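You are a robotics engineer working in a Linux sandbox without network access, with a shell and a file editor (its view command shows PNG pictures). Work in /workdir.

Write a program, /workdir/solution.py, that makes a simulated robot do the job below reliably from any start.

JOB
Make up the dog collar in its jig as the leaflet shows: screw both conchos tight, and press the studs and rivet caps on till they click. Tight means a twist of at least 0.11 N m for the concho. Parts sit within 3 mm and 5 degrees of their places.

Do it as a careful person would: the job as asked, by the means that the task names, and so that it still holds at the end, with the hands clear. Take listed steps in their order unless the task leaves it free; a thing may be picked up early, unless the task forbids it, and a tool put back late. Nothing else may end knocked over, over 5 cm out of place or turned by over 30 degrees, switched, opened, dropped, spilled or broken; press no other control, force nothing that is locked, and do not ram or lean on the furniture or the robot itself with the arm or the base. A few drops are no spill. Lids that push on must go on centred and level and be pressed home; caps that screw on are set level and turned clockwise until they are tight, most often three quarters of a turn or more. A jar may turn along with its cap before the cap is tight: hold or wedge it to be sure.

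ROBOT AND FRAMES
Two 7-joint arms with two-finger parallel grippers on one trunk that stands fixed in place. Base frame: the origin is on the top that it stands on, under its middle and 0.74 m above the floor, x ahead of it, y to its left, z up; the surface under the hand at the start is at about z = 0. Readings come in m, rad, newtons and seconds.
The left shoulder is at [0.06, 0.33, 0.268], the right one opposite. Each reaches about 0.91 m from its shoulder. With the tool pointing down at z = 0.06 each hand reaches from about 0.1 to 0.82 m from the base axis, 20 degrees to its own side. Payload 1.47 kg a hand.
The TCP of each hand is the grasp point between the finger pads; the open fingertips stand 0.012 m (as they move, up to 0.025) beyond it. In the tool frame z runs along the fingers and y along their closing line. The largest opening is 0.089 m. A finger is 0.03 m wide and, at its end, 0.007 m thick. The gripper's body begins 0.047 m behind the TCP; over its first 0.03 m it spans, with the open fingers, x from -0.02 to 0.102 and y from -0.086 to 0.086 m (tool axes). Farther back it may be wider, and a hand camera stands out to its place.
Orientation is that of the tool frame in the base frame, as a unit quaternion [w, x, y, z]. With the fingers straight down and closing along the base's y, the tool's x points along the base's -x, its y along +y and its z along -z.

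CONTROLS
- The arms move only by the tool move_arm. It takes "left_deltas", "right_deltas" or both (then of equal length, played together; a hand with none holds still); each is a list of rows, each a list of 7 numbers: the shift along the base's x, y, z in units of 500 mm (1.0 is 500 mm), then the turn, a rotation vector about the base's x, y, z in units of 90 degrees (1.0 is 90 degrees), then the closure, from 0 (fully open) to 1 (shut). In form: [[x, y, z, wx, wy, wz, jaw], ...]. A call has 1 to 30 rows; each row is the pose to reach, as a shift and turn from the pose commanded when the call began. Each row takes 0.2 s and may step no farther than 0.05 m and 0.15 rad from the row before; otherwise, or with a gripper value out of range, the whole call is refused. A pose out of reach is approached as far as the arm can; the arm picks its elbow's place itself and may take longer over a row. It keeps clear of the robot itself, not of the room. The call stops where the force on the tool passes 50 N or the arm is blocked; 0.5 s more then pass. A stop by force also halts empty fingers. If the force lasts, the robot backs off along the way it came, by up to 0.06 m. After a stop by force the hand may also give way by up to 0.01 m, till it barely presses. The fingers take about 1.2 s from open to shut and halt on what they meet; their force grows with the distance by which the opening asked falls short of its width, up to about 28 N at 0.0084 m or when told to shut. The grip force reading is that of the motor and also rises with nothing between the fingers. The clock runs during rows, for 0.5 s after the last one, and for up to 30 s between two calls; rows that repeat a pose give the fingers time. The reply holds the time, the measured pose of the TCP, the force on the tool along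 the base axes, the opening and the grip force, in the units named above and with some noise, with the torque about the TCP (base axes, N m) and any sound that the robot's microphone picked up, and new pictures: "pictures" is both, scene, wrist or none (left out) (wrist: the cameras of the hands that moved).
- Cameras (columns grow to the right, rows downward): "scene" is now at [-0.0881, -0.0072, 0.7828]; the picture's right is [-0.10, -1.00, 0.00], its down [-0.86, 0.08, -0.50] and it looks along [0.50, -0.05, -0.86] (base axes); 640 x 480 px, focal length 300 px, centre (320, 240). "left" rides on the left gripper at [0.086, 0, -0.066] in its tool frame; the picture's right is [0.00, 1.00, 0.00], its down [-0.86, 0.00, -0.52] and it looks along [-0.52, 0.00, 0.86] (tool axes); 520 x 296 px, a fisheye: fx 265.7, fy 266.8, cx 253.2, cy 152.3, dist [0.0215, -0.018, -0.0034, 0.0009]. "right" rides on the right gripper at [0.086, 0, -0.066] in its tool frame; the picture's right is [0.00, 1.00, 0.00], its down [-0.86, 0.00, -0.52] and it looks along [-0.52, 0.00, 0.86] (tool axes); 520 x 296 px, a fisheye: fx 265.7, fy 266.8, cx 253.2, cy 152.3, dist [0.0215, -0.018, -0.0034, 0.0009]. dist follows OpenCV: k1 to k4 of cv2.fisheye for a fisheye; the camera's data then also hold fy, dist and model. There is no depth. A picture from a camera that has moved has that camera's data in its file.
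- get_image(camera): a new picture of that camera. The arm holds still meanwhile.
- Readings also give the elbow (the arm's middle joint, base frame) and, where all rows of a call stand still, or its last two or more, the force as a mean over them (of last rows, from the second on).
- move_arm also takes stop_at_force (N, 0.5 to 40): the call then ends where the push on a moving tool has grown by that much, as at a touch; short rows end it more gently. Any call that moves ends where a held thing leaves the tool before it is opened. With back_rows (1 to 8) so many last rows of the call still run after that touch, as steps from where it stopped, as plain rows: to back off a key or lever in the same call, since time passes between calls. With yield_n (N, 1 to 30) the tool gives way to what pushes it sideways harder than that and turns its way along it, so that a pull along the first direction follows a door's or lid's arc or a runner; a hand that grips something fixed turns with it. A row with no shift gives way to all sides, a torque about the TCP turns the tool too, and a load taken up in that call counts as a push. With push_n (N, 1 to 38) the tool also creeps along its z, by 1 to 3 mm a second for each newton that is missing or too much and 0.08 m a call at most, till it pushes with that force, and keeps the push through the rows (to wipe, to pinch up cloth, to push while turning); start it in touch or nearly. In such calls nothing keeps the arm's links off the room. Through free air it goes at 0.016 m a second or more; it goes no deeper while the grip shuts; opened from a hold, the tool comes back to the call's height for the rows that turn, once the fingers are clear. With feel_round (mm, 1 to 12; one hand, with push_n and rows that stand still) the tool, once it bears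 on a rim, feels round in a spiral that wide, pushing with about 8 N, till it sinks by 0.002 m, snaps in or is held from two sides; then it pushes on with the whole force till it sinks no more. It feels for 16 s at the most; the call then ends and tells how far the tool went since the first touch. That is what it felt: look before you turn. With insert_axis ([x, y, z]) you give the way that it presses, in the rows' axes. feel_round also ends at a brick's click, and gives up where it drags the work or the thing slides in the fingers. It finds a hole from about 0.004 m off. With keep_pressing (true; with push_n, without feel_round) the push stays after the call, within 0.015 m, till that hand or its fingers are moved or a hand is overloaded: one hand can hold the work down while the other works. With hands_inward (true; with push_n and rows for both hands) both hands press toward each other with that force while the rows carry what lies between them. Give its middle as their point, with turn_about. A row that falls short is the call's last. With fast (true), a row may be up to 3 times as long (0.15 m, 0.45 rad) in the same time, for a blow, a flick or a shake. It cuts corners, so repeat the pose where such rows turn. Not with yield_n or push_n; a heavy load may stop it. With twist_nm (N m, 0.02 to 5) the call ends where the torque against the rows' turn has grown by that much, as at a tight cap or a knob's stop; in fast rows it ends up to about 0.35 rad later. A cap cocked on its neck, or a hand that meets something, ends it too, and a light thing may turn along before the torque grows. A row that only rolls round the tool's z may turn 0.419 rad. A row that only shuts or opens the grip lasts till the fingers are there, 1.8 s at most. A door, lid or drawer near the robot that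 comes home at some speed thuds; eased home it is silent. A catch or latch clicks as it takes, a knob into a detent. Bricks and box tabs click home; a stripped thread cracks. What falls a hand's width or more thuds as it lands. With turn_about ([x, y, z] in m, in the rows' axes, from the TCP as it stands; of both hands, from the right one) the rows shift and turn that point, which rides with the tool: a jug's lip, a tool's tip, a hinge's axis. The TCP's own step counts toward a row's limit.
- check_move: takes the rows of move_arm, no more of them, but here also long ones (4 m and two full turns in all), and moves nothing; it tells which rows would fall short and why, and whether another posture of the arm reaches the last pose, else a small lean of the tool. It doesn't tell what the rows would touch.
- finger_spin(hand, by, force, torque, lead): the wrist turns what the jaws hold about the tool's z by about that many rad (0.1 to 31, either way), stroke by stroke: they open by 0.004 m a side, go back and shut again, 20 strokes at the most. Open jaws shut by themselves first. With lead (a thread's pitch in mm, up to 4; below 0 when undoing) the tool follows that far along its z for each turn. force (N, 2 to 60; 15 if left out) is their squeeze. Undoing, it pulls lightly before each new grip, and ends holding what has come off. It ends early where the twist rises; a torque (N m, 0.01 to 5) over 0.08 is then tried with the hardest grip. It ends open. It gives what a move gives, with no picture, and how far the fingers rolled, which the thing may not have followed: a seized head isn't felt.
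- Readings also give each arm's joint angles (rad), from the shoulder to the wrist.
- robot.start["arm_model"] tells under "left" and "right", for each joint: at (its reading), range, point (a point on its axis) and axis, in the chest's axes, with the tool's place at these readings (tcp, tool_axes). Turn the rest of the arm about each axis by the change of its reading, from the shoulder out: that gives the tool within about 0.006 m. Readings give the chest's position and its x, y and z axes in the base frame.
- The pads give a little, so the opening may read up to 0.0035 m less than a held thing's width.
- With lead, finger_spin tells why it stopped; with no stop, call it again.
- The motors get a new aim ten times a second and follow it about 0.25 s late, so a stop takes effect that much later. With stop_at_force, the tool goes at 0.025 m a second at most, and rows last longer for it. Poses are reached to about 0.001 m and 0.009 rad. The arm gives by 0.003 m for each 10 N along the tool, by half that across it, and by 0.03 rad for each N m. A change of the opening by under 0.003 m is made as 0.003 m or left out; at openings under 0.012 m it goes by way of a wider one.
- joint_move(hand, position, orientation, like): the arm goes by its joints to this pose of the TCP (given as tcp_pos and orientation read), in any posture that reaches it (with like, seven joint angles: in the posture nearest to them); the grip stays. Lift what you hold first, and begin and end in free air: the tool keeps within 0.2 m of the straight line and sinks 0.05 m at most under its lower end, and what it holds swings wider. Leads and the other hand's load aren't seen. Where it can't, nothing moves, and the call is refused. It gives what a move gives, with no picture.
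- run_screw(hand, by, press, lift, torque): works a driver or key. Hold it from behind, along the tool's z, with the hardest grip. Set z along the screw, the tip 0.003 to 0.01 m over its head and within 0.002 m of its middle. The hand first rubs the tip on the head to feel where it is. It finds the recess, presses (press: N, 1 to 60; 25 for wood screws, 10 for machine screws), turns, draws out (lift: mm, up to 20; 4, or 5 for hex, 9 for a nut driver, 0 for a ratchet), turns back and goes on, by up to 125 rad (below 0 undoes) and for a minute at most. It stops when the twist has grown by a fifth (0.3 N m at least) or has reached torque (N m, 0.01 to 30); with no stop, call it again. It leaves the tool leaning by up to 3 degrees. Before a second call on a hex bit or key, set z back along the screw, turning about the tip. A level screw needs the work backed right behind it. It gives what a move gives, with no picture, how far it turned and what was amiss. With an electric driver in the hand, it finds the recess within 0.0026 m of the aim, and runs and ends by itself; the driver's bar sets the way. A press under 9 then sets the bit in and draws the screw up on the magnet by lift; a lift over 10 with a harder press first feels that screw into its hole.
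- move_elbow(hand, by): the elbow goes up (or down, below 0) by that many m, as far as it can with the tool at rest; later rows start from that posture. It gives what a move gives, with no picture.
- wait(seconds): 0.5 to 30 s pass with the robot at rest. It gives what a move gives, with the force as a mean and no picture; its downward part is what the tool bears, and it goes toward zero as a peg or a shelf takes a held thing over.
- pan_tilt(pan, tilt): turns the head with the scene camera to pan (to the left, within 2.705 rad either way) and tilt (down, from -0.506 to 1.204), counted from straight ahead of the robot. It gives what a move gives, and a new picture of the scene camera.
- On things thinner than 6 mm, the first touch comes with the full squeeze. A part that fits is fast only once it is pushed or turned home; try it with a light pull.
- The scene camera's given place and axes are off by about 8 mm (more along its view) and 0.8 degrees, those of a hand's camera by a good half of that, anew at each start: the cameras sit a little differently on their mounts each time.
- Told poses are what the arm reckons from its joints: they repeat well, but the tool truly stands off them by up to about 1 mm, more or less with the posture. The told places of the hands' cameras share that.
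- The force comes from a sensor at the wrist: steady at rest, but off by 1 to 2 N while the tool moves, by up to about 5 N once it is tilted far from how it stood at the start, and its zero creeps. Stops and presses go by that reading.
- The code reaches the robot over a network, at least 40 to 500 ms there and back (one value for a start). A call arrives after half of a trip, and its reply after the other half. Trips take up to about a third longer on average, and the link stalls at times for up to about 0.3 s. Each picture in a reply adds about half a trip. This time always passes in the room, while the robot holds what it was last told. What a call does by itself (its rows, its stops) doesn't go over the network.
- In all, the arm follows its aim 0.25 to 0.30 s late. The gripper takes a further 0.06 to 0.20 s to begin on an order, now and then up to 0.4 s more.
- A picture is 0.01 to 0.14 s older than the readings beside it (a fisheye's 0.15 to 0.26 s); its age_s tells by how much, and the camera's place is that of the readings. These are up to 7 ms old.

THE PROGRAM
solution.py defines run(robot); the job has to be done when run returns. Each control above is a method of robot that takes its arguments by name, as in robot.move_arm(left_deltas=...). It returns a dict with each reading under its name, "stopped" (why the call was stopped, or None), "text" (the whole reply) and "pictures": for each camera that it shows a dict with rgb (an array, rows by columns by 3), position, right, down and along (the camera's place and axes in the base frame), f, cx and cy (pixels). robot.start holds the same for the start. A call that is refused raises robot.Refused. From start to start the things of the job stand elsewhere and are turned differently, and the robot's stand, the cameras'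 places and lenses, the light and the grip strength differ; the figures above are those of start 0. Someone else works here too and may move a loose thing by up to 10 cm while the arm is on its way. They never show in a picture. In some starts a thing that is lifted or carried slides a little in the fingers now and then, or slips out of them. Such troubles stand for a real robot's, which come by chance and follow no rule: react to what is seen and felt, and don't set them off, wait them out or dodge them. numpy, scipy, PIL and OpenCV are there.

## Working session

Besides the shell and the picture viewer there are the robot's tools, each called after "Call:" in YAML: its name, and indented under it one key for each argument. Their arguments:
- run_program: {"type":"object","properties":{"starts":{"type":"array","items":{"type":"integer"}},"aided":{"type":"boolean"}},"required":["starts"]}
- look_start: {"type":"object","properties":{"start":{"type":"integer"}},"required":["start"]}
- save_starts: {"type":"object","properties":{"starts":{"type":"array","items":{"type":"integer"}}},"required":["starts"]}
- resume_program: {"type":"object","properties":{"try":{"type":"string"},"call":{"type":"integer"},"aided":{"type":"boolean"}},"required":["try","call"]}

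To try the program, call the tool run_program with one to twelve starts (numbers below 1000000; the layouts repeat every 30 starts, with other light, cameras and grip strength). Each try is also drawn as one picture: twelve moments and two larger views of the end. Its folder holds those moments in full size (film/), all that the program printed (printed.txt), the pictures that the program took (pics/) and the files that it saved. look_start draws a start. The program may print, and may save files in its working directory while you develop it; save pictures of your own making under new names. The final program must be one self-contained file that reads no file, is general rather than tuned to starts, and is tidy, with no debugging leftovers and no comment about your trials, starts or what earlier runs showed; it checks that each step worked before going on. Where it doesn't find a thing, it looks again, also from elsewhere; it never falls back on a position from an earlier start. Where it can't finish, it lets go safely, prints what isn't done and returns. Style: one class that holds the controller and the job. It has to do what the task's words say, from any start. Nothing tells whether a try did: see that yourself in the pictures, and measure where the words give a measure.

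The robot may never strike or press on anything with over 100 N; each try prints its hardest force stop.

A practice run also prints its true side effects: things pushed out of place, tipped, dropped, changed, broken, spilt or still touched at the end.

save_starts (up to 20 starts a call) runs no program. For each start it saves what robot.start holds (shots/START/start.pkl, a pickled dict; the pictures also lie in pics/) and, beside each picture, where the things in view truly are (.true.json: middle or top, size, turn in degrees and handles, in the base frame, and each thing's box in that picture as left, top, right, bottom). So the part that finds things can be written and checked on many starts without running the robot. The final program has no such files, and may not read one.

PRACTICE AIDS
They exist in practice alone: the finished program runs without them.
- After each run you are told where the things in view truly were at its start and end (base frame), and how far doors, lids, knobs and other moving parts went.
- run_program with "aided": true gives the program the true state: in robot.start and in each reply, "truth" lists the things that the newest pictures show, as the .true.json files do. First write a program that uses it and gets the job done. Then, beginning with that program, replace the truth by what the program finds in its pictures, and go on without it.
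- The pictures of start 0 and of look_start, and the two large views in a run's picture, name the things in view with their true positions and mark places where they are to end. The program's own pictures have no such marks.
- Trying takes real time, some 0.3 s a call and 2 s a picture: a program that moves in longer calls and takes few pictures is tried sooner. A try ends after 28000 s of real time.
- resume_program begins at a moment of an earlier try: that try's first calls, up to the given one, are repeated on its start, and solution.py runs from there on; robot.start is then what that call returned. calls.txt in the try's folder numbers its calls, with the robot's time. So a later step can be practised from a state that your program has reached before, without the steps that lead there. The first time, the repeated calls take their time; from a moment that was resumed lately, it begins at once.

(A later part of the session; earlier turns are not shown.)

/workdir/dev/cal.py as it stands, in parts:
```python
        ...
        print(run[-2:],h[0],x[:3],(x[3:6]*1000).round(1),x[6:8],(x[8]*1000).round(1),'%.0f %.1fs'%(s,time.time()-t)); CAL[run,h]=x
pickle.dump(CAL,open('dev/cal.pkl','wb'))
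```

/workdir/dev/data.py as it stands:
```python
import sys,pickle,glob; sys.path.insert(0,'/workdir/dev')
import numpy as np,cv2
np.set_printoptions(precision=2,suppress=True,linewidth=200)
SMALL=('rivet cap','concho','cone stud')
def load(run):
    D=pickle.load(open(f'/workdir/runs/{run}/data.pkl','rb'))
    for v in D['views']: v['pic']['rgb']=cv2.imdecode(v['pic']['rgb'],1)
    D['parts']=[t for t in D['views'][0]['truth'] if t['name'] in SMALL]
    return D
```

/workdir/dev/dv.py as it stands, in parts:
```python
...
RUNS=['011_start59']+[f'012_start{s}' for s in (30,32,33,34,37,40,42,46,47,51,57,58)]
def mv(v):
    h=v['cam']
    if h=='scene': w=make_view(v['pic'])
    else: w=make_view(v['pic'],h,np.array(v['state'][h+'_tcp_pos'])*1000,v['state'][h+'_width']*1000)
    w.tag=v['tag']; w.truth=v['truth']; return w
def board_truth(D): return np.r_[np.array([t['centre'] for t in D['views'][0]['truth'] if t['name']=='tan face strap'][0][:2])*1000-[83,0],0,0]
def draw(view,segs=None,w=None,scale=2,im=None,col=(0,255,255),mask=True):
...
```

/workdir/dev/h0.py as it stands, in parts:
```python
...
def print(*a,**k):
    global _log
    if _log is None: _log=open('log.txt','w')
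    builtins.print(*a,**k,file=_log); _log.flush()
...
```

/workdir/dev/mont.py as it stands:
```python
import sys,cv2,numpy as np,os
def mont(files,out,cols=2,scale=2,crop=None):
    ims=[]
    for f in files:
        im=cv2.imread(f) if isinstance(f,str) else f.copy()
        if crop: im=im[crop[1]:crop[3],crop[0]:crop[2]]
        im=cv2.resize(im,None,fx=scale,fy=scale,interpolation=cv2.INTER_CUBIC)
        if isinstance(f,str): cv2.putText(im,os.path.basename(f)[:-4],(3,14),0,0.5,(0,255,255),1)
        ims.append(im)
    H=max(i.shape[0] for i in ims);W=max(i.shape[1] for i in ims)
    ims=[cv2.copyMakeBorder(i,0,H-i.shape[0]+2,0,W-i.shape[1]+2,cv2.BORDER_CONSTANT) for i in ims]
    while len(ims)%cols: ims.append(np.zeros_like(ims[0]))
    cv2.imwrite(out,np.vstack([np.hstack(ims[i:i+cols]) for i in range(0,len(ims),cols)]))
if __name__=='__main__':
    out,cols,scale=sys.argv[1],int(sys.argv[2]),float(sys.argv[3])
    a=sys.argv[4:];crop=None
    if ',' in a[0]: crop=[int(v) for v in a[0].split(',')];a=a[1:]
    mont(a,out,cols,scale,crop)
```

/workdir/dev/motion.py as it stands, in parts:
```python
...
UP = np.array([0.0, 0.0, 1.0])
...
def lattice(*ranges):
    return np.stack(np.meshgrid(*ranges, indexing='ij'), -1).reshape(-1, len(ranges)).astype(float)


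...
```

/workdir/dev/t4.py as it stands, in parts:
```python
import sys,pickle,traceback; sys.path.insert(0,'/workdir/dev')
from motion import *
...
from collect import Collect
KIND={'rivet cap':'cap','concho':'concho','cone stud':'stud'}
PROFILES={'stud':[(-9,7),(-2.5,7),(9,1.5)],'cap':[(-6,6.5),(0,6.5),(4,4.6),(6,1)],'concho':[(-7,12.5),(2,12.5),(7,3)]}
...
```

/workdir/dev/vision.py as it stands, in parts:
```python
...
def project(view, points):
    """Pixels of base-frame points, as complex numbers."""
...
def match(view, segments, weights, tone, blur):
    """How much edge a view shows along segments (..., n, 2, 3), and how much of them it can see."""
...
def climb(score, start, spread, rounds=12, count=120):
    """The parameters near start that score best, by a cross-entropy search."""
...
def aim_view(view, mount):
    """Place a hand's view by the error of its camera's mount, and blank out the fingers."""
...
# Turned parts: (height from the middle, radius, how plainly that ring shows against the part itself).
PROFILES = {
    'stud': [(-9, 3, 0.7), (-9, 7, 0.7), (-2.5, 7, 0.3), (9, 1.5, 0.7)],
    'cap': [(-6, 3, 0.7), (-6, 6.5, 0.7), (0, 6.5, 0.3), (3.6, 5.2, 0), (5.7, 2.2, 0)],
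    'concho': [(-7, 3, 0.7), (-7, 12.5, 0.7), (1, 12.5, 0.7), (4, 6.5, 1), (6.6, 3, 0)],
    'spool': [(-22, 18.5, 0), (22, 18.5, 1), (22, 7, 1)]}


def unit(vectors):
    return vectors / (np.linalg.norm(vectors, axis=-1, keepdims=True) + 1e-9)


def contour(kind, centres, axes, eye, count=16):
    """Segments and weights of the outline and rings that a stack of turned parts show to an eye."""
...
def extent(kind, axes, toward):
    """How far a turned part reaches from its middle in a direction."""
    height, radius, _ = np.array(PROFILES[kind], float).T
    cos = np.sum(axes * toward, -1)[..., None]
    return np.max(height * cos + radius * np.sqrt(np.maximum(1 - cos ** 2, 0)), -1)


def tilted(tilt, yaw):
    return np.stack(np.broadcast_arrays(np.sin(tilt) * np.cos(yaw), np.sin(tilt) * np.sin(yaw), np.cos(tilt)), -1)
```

```bash
cd /workdir && cat > dev/prep.py <<'E'
import sys,time; sys.path.insert(0,'dev')
from dv import *
KIND={'rivet cap':'cap','concho':'concho','cone stud':'stud'}
CAL=pickle.load(open('dev/cal.pkl','rb'))
def crop(v,c,half=60):
    p=project(v,c); x0=int(np.clip(p.real-half,0,520-2*half)); y0=int(np.clip(p.imag-half,0,296-2*half))
    v.rgb=v.rgb[y0:y0+2*half,x0:x0+2*half].copy(); v.clear=v.clear[y0:y0+2*half,x0:x0+2*half].copy(); v.cx-=x0; v.cy-=y0
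S=[]
for run in RUNS:
    D=load(run); b=board_truth(D)
    for i,t in enumerate(D['parts']):
        vs=[mv(v) for v in D['views'] if v['tag'][:-1]==f'part{i}']
        if not vs: continue
        T=[u for u in vs[-1].truth if u['name']==t['name']]
        u=min(T,key=lambda u:np.linalg.norm(np.subtract(u['centre'],t['centre'])))
        if np.linalg.norm(np.subtract(u['centre'],t['centre']))>0.004: print('moved',run,i); continue
        c=np.array(u['centre'])*1000
        for v in vs: aim_view(v,CAL[run,v.hand][:6]); crop(v,c); v.truth=None
        S.append(SimpleNamespace(run=run,i=i,kind=KIND[t['name']],c=c,t=u,views=vs,board=b))
pickle.dump(S,open('dev/parts.pkl','wb')); print(len(S))
E
python3 dev/prep.py
cat > /tmp/a.py <<'E'
import sys,time; sys.path.insert(0,'dev')
from dv import *
S=pickle.load(open('dev/parts.pkl','rb'))
def sc(kind,views,X,blur):
    A=unit(X[:,3:]); s=0;n=0
    for v in views:
        a,b=match(v,*contour(kind,X[:,:3],A,v.origin),None,blur); s=s+a; n=n+b
    return s,n
ims=[]
for p in S:
    ti=np.radians(p.t['tilt'])
    A=tilted(ti,np.arange(36)*np.pi/18); X=np.c_[np.tile(p.c,(36,1)),A]
    f=lambda X:sc(p.kind,p.views,X,0.8)[0]
    x=X[np.argmax(f(X))]; x=climb(f,x,[.7,.7,.7,.08,.08,.08],8); x[3:]=unit(x[3:])
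    x=climb(lambda X:sc(p.kind,p.views,X,0.4)[0],x,[.3,.3,.3,.04,.04,.04],8); x[3:]=unit(x[3:]); p.x=x
    s,n=sc(p.kind,p.views,x[None],0.4); p.q=s[0]/n[0]
    if p.run[-2:] in('57','59','58'):
        row=[]
        for v in p.views:
            seg,w=contour(p.kind,x[None,:3],x[None,3:],v.origin); im=draw(v,seg[0],w[0]>0.25,scale=3,mask=False); c=project(v,x[:3])*3
            row.append(cv2.getRectSubPix(im,(150,150),(float(c.real),float(c.imag))))
        im=np.hstack(row); cv2.putText(im,f"{p.t['tilt']} {np.degrees(np.arccos(x[5])):.0f} q{p.q:.2f}",(2,12),0,0.45,(0,255,255),1); ims.append(im)
    for v in p.views: v.cache={}
mont(ims,'view/a.png',3,1)
for k in('stud','cap','concho'):
    E=np.array([np.r_[p.x[:3]-p.c,np.degrees(np.arccos(p.x[5]))-p.t['tilt'],p.q] for p in S if p.kind==k]); print(k,len(E),E.mean(0),E.std(0),E.min(0),E.max(0))
pickle.dump(S,open('dev/parts.pkl','wb'))
E
time python3 /tmp/a.py
```

```text
129
stud 77 [-0.09  0.04  0.47 -1.38  0.68] [0.65 0.63 0.6  3.26 0.12] [ -1.7   -1.77  -1.01 -11.48   0.38] [1.88 1.51 1.92 4.72 1.12]
cap 26 [0.02 0.16 1.24 3.22 0.98] [0.52 0.4  0.45 5.14 0.08] [ -1.12  -0.73   0.18 -17.39   0.75] [ 1.1   0.76  2.32 11.17  1.1 ]
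concho 26 [0.23 0.09 0.45 1.64 0.95] [0.68 0.58 0.61 2.56 0.14] [-1.42 -0.84 -1.24 -4.32  0.5 ] [1.84 1.6  1.78 5.08 1.13]
real	0m21.024s
user	0m20.316s
sys	0m1.151s
```

View /workdir/view/a.png

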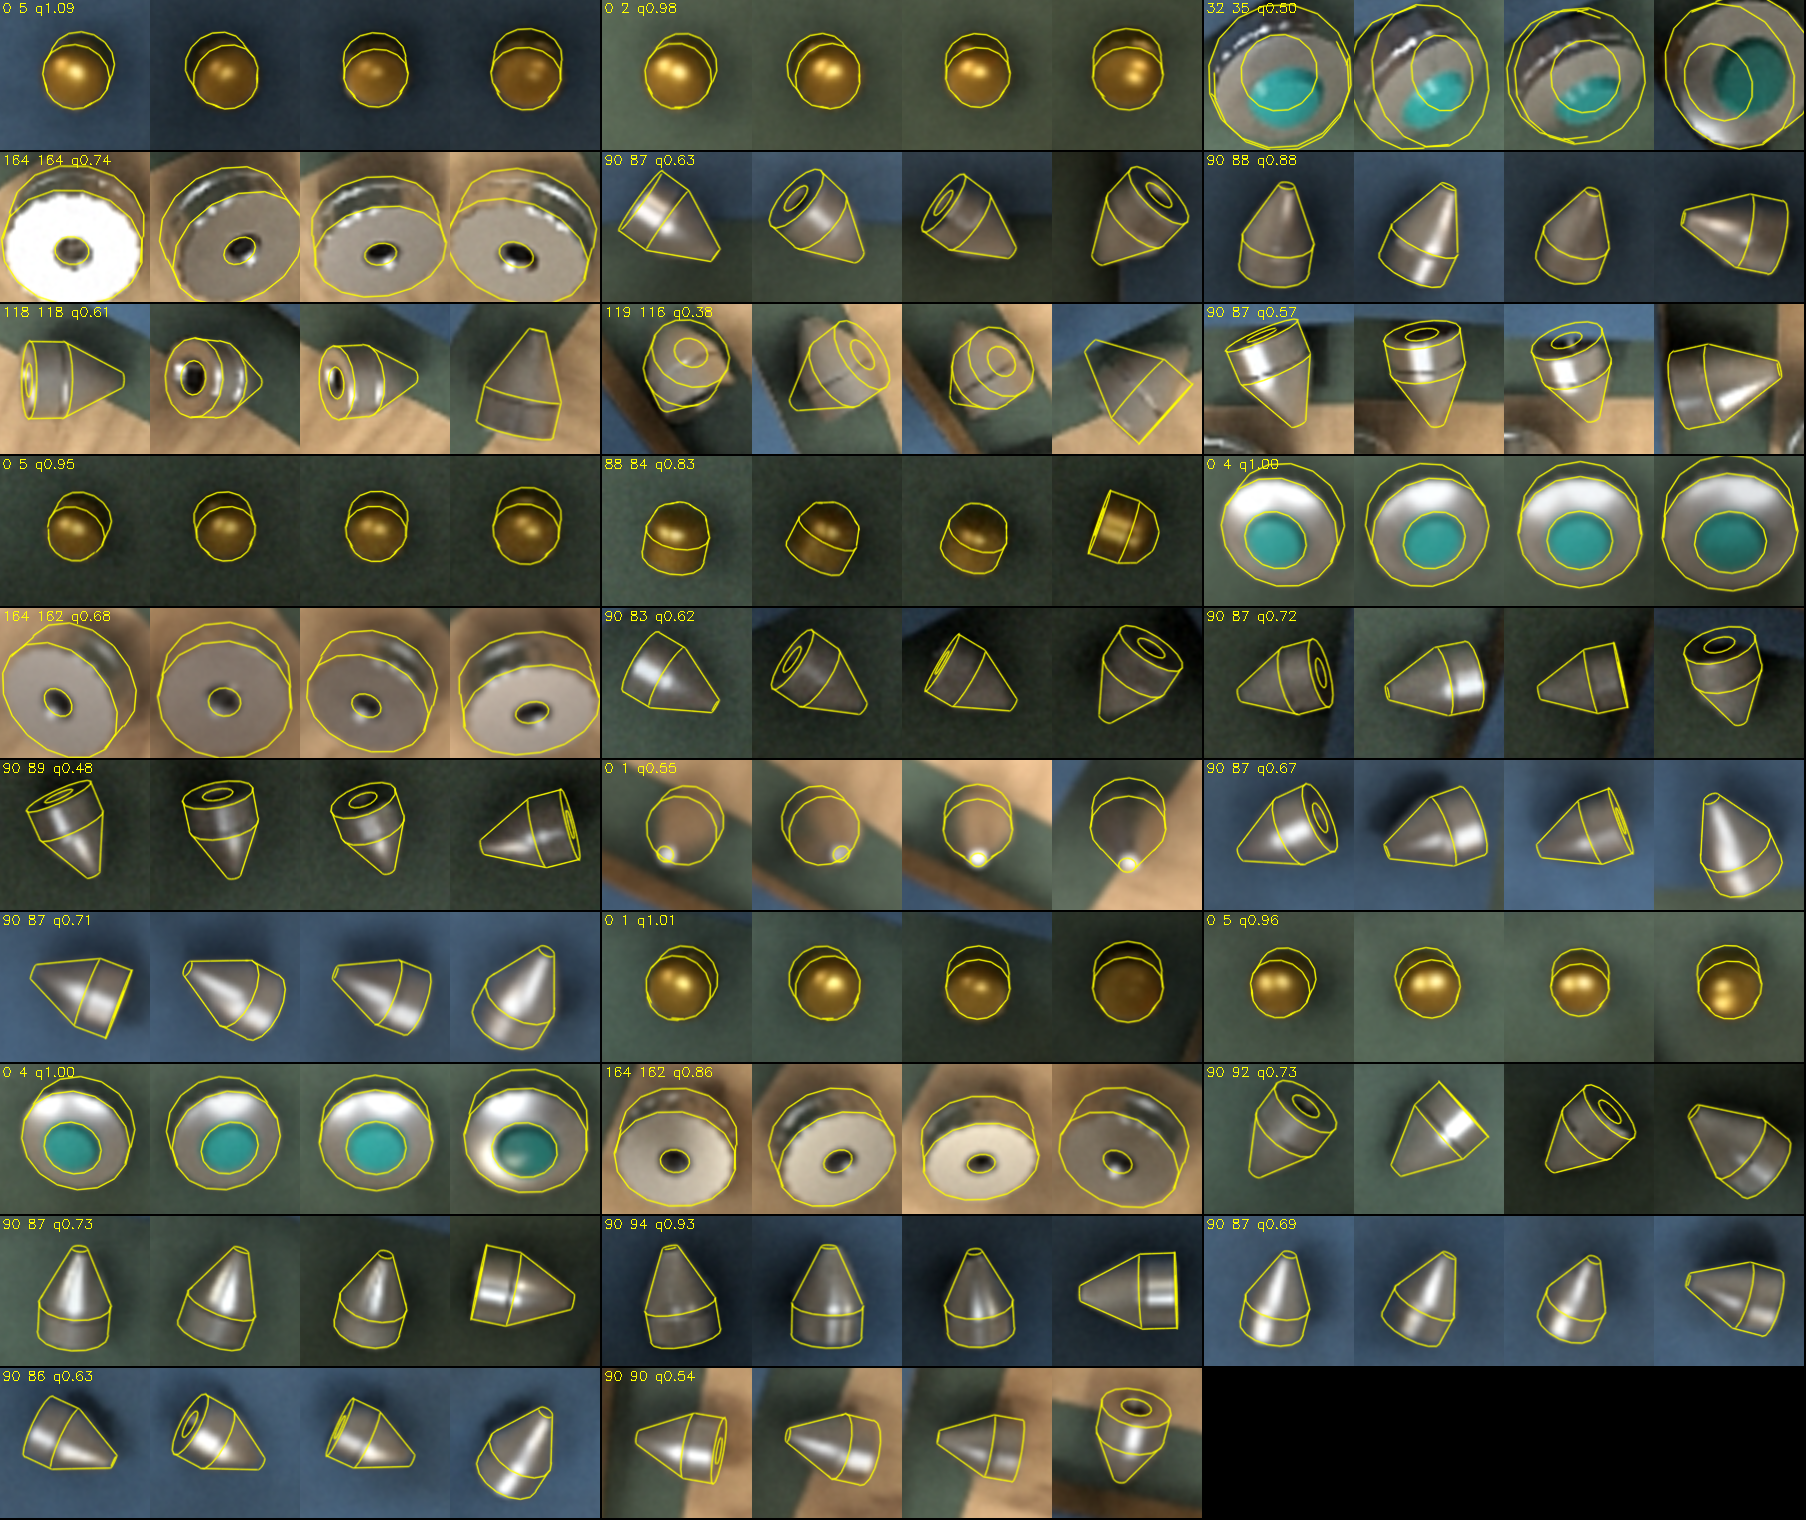

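```bash
cd /workdir && cat > /tmp/a.py <<'E'
import sys,time; sys.path.insert(0,'dev')
from dv import *
from scipy.optimize import minimize
S=pickle.load(open('dev/parts.pkl','rb'))
def sc(kind,views,X,blur):
    A=unit(X[:,3:]); s=0;n=0
    for v in views:
        a,b=match(v,*contour(kind,X[:,:3],A,v.origin),None,blur); s=s+a; n=n+b
    return s,n
MK={'stud':(lambda p:[(-9,p[0],.7),(-9,p[1],.7),(p[2],p[1],.3),(p[2]+.3,p[3],0),(p[5],p[4],.7)],[3,7,-2.5,7,1.5,9]),
'cap':(lambda p:[(-6,3,.7),(-6,p[0],.7),(p[1],p[0],.3),(p[2],5.2,0),(p[3],2.2,0)],[6.5,0.5,3.6,5.7]),
'concho':(lambda p:[(-7,p[0],.7),(-7,p[1],.7),(p[2],p[1],.7),(p[3],p[4],1),(p[5],3,0)],[3,12.5,1,4,6.5,6.6])}
for kind,(mk,p0) in MK.items():
    Q=[p for p in S if p.kind==kind and p.q>0.55 and p.t['tilt'] in(0,88,90,164)][:40]
    for it in range(3):
        PROFILES[kind]=mk(p0)
        for p in Q:
            ti=np.radians(p.t['tilt'] if p.t['tilt']!=88 else 90); z=12*(p.c[2]>15)+extent(kind,tilted(ti,0),-UP)
            full=lambda Y:np.c_[Y[:,:2],z+0*Y[:,0],tilted(ti,Y[:,2])]
            y=climb(lambda Y:sc(kind,p.views,full(Y),0.4)[0],[*p.x[:2],np.arctan2(p.x[4],p.x[3])],[.3,.3,.04],5,60); p.x=full(y[None])[0]
        def f(q):
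            PROFILES[kind]=mk(q); r=np.array([sc(kind,p.views,p.x[None],0.4) for p in Q]); return -r[:,0].sum()/r[:,1].sum()
        r=minimize(f,p0,method='Nelder-Mead',options=dict(initial_simplex=np.vstack([p0,p0+0.4*np.eye(len(p0))]),maxfev=90)); p0=r.x; print(kind,p0,r.fun)
    for p in Q:
        for v in p.views: v.cache={}
E
time python3 /tmp/a.py
```

```text
stud [-0.04  6.76 -0.71  6.69  1.39  8.93] -0.7206687298049695
stud [ 0.    6.77 -0.69  6.7   1.41  8.98] -0.7184567334029807
stud [ 0.    6.77 -0.69  6.7   1.41  9.  ] -0.7194473503514085
cap [6.25 2.53 4.06 5.94] -0.9585838177965399
cap [6.19 2.9  4.06 5.71] -0.9883562654833296
cap [6.17 2.99 4.14 5.5 ] -0.9909939979890446
concho [ 3.41 12.5   1.59  3.7   6.62  6.42] -0.9668908814346072
concho [ 3.53 12.49  1.7   3.8   6.61  6.36] -0.9736641659317644
concho [ 3.56 12.48  1.74  3.86  6.61  6.41] -0.974821160772473
real	0m34.176s
user	0m33.871s
sys	0m0.489s
```

```bash
cd /workdir && python3 - <<'E'
s=open('dev/vision.py').read()
a=s.index("PROFILES = {"); b=s.index("def unit")
s=s[:a]+'''PROFILES = {
    'stud': [(-9, 3, 0.7), (-9, 6.8, 0.7), (-2.5, 6.8, 0.4), (-1, 6.8, 0), (9, 1.4, 0.7)],
    'cap': [(-6, 3, 0.7), (-6, 6.3, 0.7), (0.5, 6.3, 0.3), (2.5, 6.1, 0), (4.6, 4.4, 0), (5.9, 1.6, 0)],
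    'concho': [(-7, 3.2, 0.7), (-7, 12.5, 0.7), (1.7, 12.5, 0.7), (3.8, 6.6, 1), (6.6, 3, 0)],
    'spool': [(-22, 18.5, 0), (22, 18.5, 1), (22, 7, 1)]}


'''+s[b:]
open('dev/vision.py','w').write(s)
E
cat > dev/fitp.py <<'E'
import sys,time; sys.path.insert(0,'/workdir/dev')
from dv import *
BETA=0.25
def part_score(kind,views,poses,blur,count=16):
    axes=unit(poses[:,3:])
    found,seen=np.sum([match(v,*contour(kind,poses[:,:3],axes,v.origin,count),None,blur) for v in views],0)
    return found-BETA*seen,found/(seen+1e-6)
def sphere(n):
    k=np.arange(n); return tilted(np.arccos(1-2*k/(n-1)),2.39996*k)
def fit_part(kind,views,guess,reach,grounds,K=5,N=90):
    axes=sphere(N); steps=np.arange(-reach,reach+1,2.)
    G=lattice(guess[0]+steps,guess[1]+steps,grounds,np.arange(N)); A=axes[G[:,3].astype(int)]
    poses=np.c_[G[:,:2],G[:,2]+extent(kind,A,-UP),A]
    s=np.concatenate([part_score(kind,views,c,1.0,10)[0] for c in np.array_split(poses,1+len(poses)//1000)])
    def f(P,blur):
        low=P[:,2]-extent(kind,unit(P[:,3:]),-UP)
        off=np.abs(low[:,None]-grounds).min(1)
        return part_score(kind,views,P,blur)[0]-len(views)*np.maximum(off-1,0)**2*0.5-20*(np.linalg.norm(P[:,3:],axis=1)-1)**2
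    R=[]
    for _ in range(K):
        x=poses[np.argmax(s)]; s[(A@x[3:]>0.85)&(np.linalg.norm(poses[:,:3]-x[:3],axis=1)<5)]=-np.inf
        x=climb(lambda P:f(P,0.6),x,[1,1,1,.12,.12,.12],7,50); R.append((f(x[None],0.4)[0],x))
    R.sort(key=lambda r:-r[0]); x=climb(lambda P:f(P,0.4),R[0][1],[.3,.3,.3,.04,.04,.04],7,80); x[3:]=unit(x[3:])
    other=[r[0] for r in R if unit(r[1][3:])@x[3:]<0.85]
    return x,part_score(kind,views,x[None],0.4)[1][0],(other[0]/R[0][0] if other else 0)
if __name__=='__main__':
    S=pickle.load(open('dev/parts.pkl','rb')); rng=np.random.default_rng(0); use=sys.argv[1]
    if len(sys.argv)>2: exec(sys.argv[2])
    ims=[]; t0=time.time()
    for p in S:
        vs=[v for v in p.views if v.tag[-1] in use]
        d=np.abs(p.c[:2]-p.board[:2])-[117.5,330]
        grounds=[12.]*(d.max()<8)*1 if 0 else ([12.] if d.max()<-14 else [0.] if d.max()>6 else [0.,12.])
        p.y,p.q,p.r=fit_part(p.kind,vs,p.c[:2]+rng.uniform(-3,3,2),4,np.array(grounds))
        te=np.degrees(np.arccos(p.y[5]))-p.t['tilt']; ae=np.degrees(np.arccos(np.clip(p.y[3:]@p.x[3:],-1,1)))
        if abs(te)>10 or ae>12 or np.linalg.norm((p.y-p.x)[:2])>1.2 or p.r>0.9:
            print(p.run[-2:],p.i,p.kind,p.t['tilt'],'te %.0f ae %.0f'%(te,ae),p.y[:3]-p.c,'q %.2f r %.2f'%(p.q,p.r),len(vs))
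            row=[]
            for v in p.views:
                seg,w=contour(p.kind,p.y[None,:3],p.y[None,3:],v.origin); im=draw(v,seg[0],w[0]>0.25,scale=3,mask=False); c=project(v,p.y[:3])*3
                row.append(cv2.getRectSubPix(im,(150,150),(float(c.real),float(c.imag))))
            im=np.hstack(row); cv2.putText(im,f"{p.run[-2:]} {p.i} {p.t['tilt']} {np.degrees(np.arccos(p.y[5])):.0f} q{p.q:.2f}",(2,12),0,0.45,(0,255,255),1); ims.append(im)
        for v in p.views: v.cache={}
    if ims: mont(ims,f'view/a_{use}.png',3,1)
    for k in('stud','cap','concho'):
        E=np.array([np.r_[p.y[:3]-p.c,np.degrees(np.arccos(p.y[5]))-p.t['tilt'],p.q,p.r] for p in S if p.kind==k]); print(k,len(E),E.mean(0),E.std(0),E.min(0),E.max(0))
    print((time.time()-t0)/len(S))
    if use=='abcd':
        for p in S: p.x=p.y
        pickle.dump(S,open('dev/parts.pkl','wb'))
E
export OMP_NUM_THREADS=1 OPENBLAS_NUM_THREADS=1; python3 dev/fitp.py abcd > /tmp/o1; python3 dev/fitp.py cd > /tmp/o2 & python3 dev/fitp.py ab > /tmp/o3; wait; tail -n 30 /tmp/o1 /tmp/o2 /tmp/o3
```

```text
==> /tmp/o1 <==
30 1 cap 0 te 176 ae 176 [-0.35  0.36 -2.59] q 0.96 r 0.85 4
32 0 cap 0 te 178 ae 176 [-0.01 -0.32 -3.03] q 0.85 r 0.92 4
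32 1 cap 0 te 175 ae 176 [ 0.62  0.28 -2.68] q 0.84 r 0.90 4
32 7 stud 118 te -14 ae 13 [1.46 1.43 0.92] q 0.49 r 0.56 4
33 0 cap 0 te 176 ae 177 [ 0.39 -0.42 -2.99] q 0.85 r 0.89 4
33 1 cap 0 te 175 ae 177 [ 0.19 -0.04 -2.6 ] q 0.82 r 0.89 4
34 0 cap 0 te 177 ae 179 [-0.56 -0.02 -3.2 ] q 0.85 r 0.93 4
34 1 cap 0 te 177 ae 179 [ 0.44 -0.31 -2.63] q 0.90 r 0.86 4
37 0 cap 0 te 144 ae 140 [ 0.99  1.44 -1.59] q 0.70 r 0.90 4
37 1 cap 0 te 176 ae 173 [-0.91  0.14 -2.8 ] q 0.82 r 0.89 4
37 8 stud 0 te 18 ae 15 [0.06 1.29 0.93] q 0.44 r 0.25 4
40 0 cap 0 te 179 ae 174 [ 0.01  0.44 -2.9 ] q 0.80 r 0.95 4
40 1 cap 0 te 179 ae 172 [ 0.02  0.65 -2.84] q 0.87 r 0.87 4
40 6 stud 90 te 2 ae 15 [0.29 1.4  0.41] q 0.70 r 0.49 4
42 0 cap 0 te 177 ae 174 [-0.78  0.38 -2.76] q 0.78 r 0.90 4
42 1 cap 88 te 77 ae 108 [-1.14  1.15 -0.82] q 0.68 r 0.87 4
46 0 cap 0 te 174 ae 174 [-0.19  0.25 -1.78] q 0.73 r 0.91 4
46 1 cap 0 te 178 ae 177 [ 0.22  0.51 -2.63] q 0.81 r 0.89 4
47 0 cap 0 te 143 ae 142 [ 0.9   0.15 -1.41] q 0.88 r 1.00 4
47 1 cap 0 te 173 ae 175 [ 0.62 -0.63 -3.6 ] q 0.80 r 0.99 4
51 0 cap 0 te 178 ae 177 [-0.17  0.08 -2.99] q 0.93 r 0.89 4
51 1 cap 0 te 176 ae 177 [-0.68  0.16 -3.  ] q 0.85 r 0.91 4
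57 0 cap 0 te 143 ae 140 [ 1.37  0.24 -1.85] q 0.84 r 0.97 4
57 1 cap 88 te -0 ae 5 [-0.63  0.33  1.06] q 0.85 r 0.93 4
58 0 cap 0 te 178 ae 177 [ 0.05 -0.23 -2.89] q 0.87 r 0.89 4
58 1 cap 0 te 176 ae 171 [ 0.19 -0.36 -3.08] q 0.81 r 0.92 4
stud 77 [-0.08  0.05  0.46 -0.44  0.71  0.4 ] [0.66 0.65 0.46 4.01 0.12 0.13] [ -1.69  -1.73  -0.64 -14.31   0.44   0.  ] [ 1.94  1.48  1.4  18.01  1.14  0.87]
cap 26 [ -0.04   0.17  -2.5  162.27   0.84   0.91] [ 0.62  0.49  0.95 38.91  0.06  0.04] [-1.14 -0.73 -3.6  -0.39  0.68  0.85] [  1.37   1.44   1.06 179.09   0.96   1.  ]
concho 26 [0.28 0.04 0.11 0.67 0.98 0.53] [0.83 0.48 0.41 1.82 0.12 0.15] [-1.27 -0.67 -0.88 -2.64  0.65  0.34] [2.79 0.83 0.84 3.77 1.17 0.88]
0.38168380057164863

==> /tmp/o2 <==
33 4 stud 90 te -13 ae 11 [-1.18  0.57  1.95] q 0.57 r 0.65 2
34 0 cap 0 te 175 ae 4 [-0.46 -0.02 -3.13] q 0.86 r 0.93 2
34 1 cap 0 te 176 ae 1 [ 0.3  -0.25 -2.54] q 0.90 r 0.90 2
37 0 cap 0 te 172 ae 42 [ 0.39 -0.89 -2.01] q 0.69 r 1.00 2
37 1 cap 0 te 176 ae 1 [-0.81  0.03 -2.61] q 0.88 r 0.87 2
37 8 stud 0 te 3 ae 16 [-0.41  0.6   0.95] q 0.51 r 0.70 2
40 0 cap 0 te 7 ae 174 [0.16 0.03 0.14] q 1.01 r 0.86 2
40 1 cap 0 te 180 ae 1 [-0.15  0.55 -2.91] q 0.86 r 0.91 2
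42 0 cap 0 te 178 ae 1 [-0.64  0.57 -2.83] q 0.77 r 0.99 2
42 1 cap 88 te 56 ae 28 [0.03 0.68 1.5 ] q 0.71 r 0.92 2
42 9 stud 90 te -19 ae 21 [ 0.98 -0.69  1.36] q 0.63 r 0.78 2
46 0 cap 0 te 178 ae 8 [ 0.09  0.23 -1.82] q 0.77 r 0.89 2
46 1 cap 0 te 177 ae 1 [ 0.26  0.32 -2.82] q 0.81 r 0.94 2
46 4 stud 90 te -19 ae 16 [0.63 1.01 1.84] q 0.76 r 0.92 2
47 0 cap 0 te 140 ae 6 [ 1.4  -0.05 -1.61] q 0.92 r 0.92 2
47 1 cap 0 te 175 ae 2 [ 0.68 -0.21 -3.25] q 0.81 r 0.99 2
47 4 stud 118 te 4 ae 0 [ 1.17 -0.41  1.74] q 0.88 r 0.62 1
47 9 stud 90 te -10 ae 2 [-0.43 -1.4   1.46] q 0.61 r 0.41 2
51 0 cap 0 te 177 ae 2 [-0.05 -0.07 -2.99] q 0.90 r 0.93 2
51 1 cap 0 te 175 ae 1 [-0.5   0.18 -3.01] q 0.86 r 0.94 2
51 6 stud 90 te -16 ae 16 [ 0.09 -1.15  2.33] q 0.78 r 0.71 2
57 0 cap 0 te 138 ae 6 [ 1.55  0.84 -1.67] q 0.85 r 0.97 2
57 1 cap 88 te -3 ae 6 [-1.01  0.15  1.86] q 0.81 r 0.96 2
57 4 stud 90 te -11 ae 8 [-0.34  0.65  2.32] q 0.69 r 0.59 2
58 0 cap 0 te 180 ae 1 [ 0.22 -0.47 -2.35] q 0.91 r 0.87 2
58 1 cap 0 te 175 ae 1 [ 0.34 -0.4  -3.24] q 0.82 r 0.92 2
stud 77 [ 0.02  0.    0.65 -0.15  0.75  0.54] [ 0.75  0.68  0.69 17.7   0.14  0.16] [ -1.35  -1.4   -1.84 -19.35   0.41   0.27] [  2.29   1.43   2.33 147.23   1.14   0.96]
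cap 26 [  0.06   0.03  -1.96 142.28   0.86   0.93] [ 0.63  0.46  1.5  64.12  0.09  0.04] [-1.1  -1.08 -3.25 -3.18  0.69  0.86] [  1.55   0.84   1.86 179.71   1.07   1.  ]
concho 26 [0.32 0.12 0.2  0.74 0.98 0.52] [0.77 0.52 0.4  2.65 0.12 0.15] [-0.9  -0.86 -0.85 -7.49  0.69  0.32] [2.92 0.89 1.04 4.82 1.16 0.8 ]
0.22922851872998615

==> /tmp/o3 <==
33 8 stud 90 te 12 ae 20 [1.12 1.69 0.98] q 0.56 r 0.59 2
34 0 cap 0 te 176 ae 5 [-0.34  0.02 -3.89] q 0.89 r 0.99 2
34 1 cap 0 te 177 ae 2 [ 0.57 -0.33 -2.76] q 0.93 r 0.83 2
34 9 stud 0 te 22 ae 21 [-1.51 -1.18  1.58] q 0.39 r 0.82 2
37 0 cap 0 te 150 ae 16 [ 1.43  1.08 -1.79] q 0.80 r 0.93 2
37 1 cap 0 te 175 ae 9 [-1.42  0.47 -1.84] q 0.79 r 0.90 2
37 7 stud 90 te -11 ae 3 [-2.07  1.19  1.52] q 0.57 r 0.76 2
37 8 stud 0 te 124 ae 120 [-2.21  2.26 -3.45] q 0.39 r 0.77 2
40 0 cap 0 te 179 ae 1 [ 0.3   0.5  -2.05] q 0.81 r 0.90 2
40 1 cap 0 te 175 ae 4 [ 0.29  0.99 -2.99] q 0.92 r 0.86 2
42 0 cap 0 te 175 ae 3 [-0.68  0.18 -2.79] q 0.81 r 0.92 2
42 1 cap 88 te 83 ae 7 [-1.36  0.89 -1.  ] q 0.74 r 0.94 2
42 6 stud 90 te -16 ae 14 [-2.36  1.52  0.61] q 0.71 r 0.47 2
46 0 cap 0 te 146 ae 36 [ 1.21  0.38 -0.82] q 0.75 r 0.93 2
46 1 cap 0 te 179 ae 1 [ 0.14  0.61 -2.67] q 0.83 r 0.91 2
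47 0 cap 0 te 174 ae 43 [-1.4  -0.46 -2.55] q 0.90 r 0.93 2
47 1 cap 0 te 171 ae 3 [ 0.6  -0.91 -3.88] q 0.83 r 0.99 2
51 0 cap 0 te 179 ae 1 [-0.3   0.08 -2.88] q 0.98 r 0.87 2
51 1 cap 0 te 177 ae 2 [-0.81  0.29 -3.05] q 0.85 r 0.95 2
51 4 stud 90 te -19 ae 15 [-1.41  0.89  1.99] q 0.59 r 0.67 2
57 0 cap 0 te 144 ae 2 [ 1.41  0.03 -2.16] q 0.85 r 0.96 2
57 1 cap 88 te 60 ae 113 [ 1.77  0.22 -1.22] q 0.73 r 0.97 2
57 6 stud 90 te -11 ae 10 [-0.88 -0.77  0.89] q 0.51 r 0.63 2
57 8 stud 90 te -19 ae 17 [0.98 2.55 3.12] q 0.64 r 0.91 2
58 0 cap 0 te 176 ae 3 [-0.24 -0.15 -2.92] q 0.89 r 0.92 2
58 1 cap 0 te 176 ae 4 [-0.15 -0.33 -2.44] q 0.81 r 0.91 2
stud 77 [-0.25  0.15  0.1   1.51  0.72  0.53] [ 0.97  1.    1.6  17.13  0.13  0.16] [ -4.82  -1.82 -11.22 -18.99   0.39   0.25] [  1.87   5.36   3.12 123.97   1.16   0.96]
cap 26 [  0.01   0.12  -2.52 164.23   0.86   0.91] [ 0.86  0.51  0.76 28.57  0.07  0.04] [-1.42 -0.91 -3.89 60.07  0.73  0.83] [  1.77   1.08  -0.82 179.39   0.99   0.99]
concho 26 [0.28 0.04 0.02 0.68 1.03 0.51] [0.92 0.52 0.52 2.14 0.12 0.13] [-1.48 -0.73 -1.19 -4.19  0.69  0.31] [3.06 0.82 0.87 4.17 1.19 0.91]
0.22378771434458652
```

```bash
cd /workdir && cat > /tmp/a.py <<'E'
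import sys,time; sys.path.insert(0,'dev')
from dv import *
S=pickle.load(open('dev/parts.pkl','rb'))
ims=[]
Q=[p for p in S if p.kind=='cap']; Q=[p for p in Q if p.t['tilt']]+Q[0:12:3]+[p for p in S if p.kind=='stud' and p.t['tilt']==0]
for p in Q:
    row=[]
    for v in p.views:
        c=project(v,p.c); im=cv2.getRectSubPix(v.rgb,(44,44),(float(c.real),float(c.imag))); im=cv2.resize(im,None,fx=5.4,fy=5.4,interpolation=cv2.INTER_CUBIC)
        row.append((255*(im.clip(0)/200)**0.7).clip(0,255).astype(np.uint8)[...,::-1])
    ims.append(np.hstack(row))
mont(ims,'view/a.png',2,1)
E
python3 /tmp/a.py
```

```text
(no output)
```

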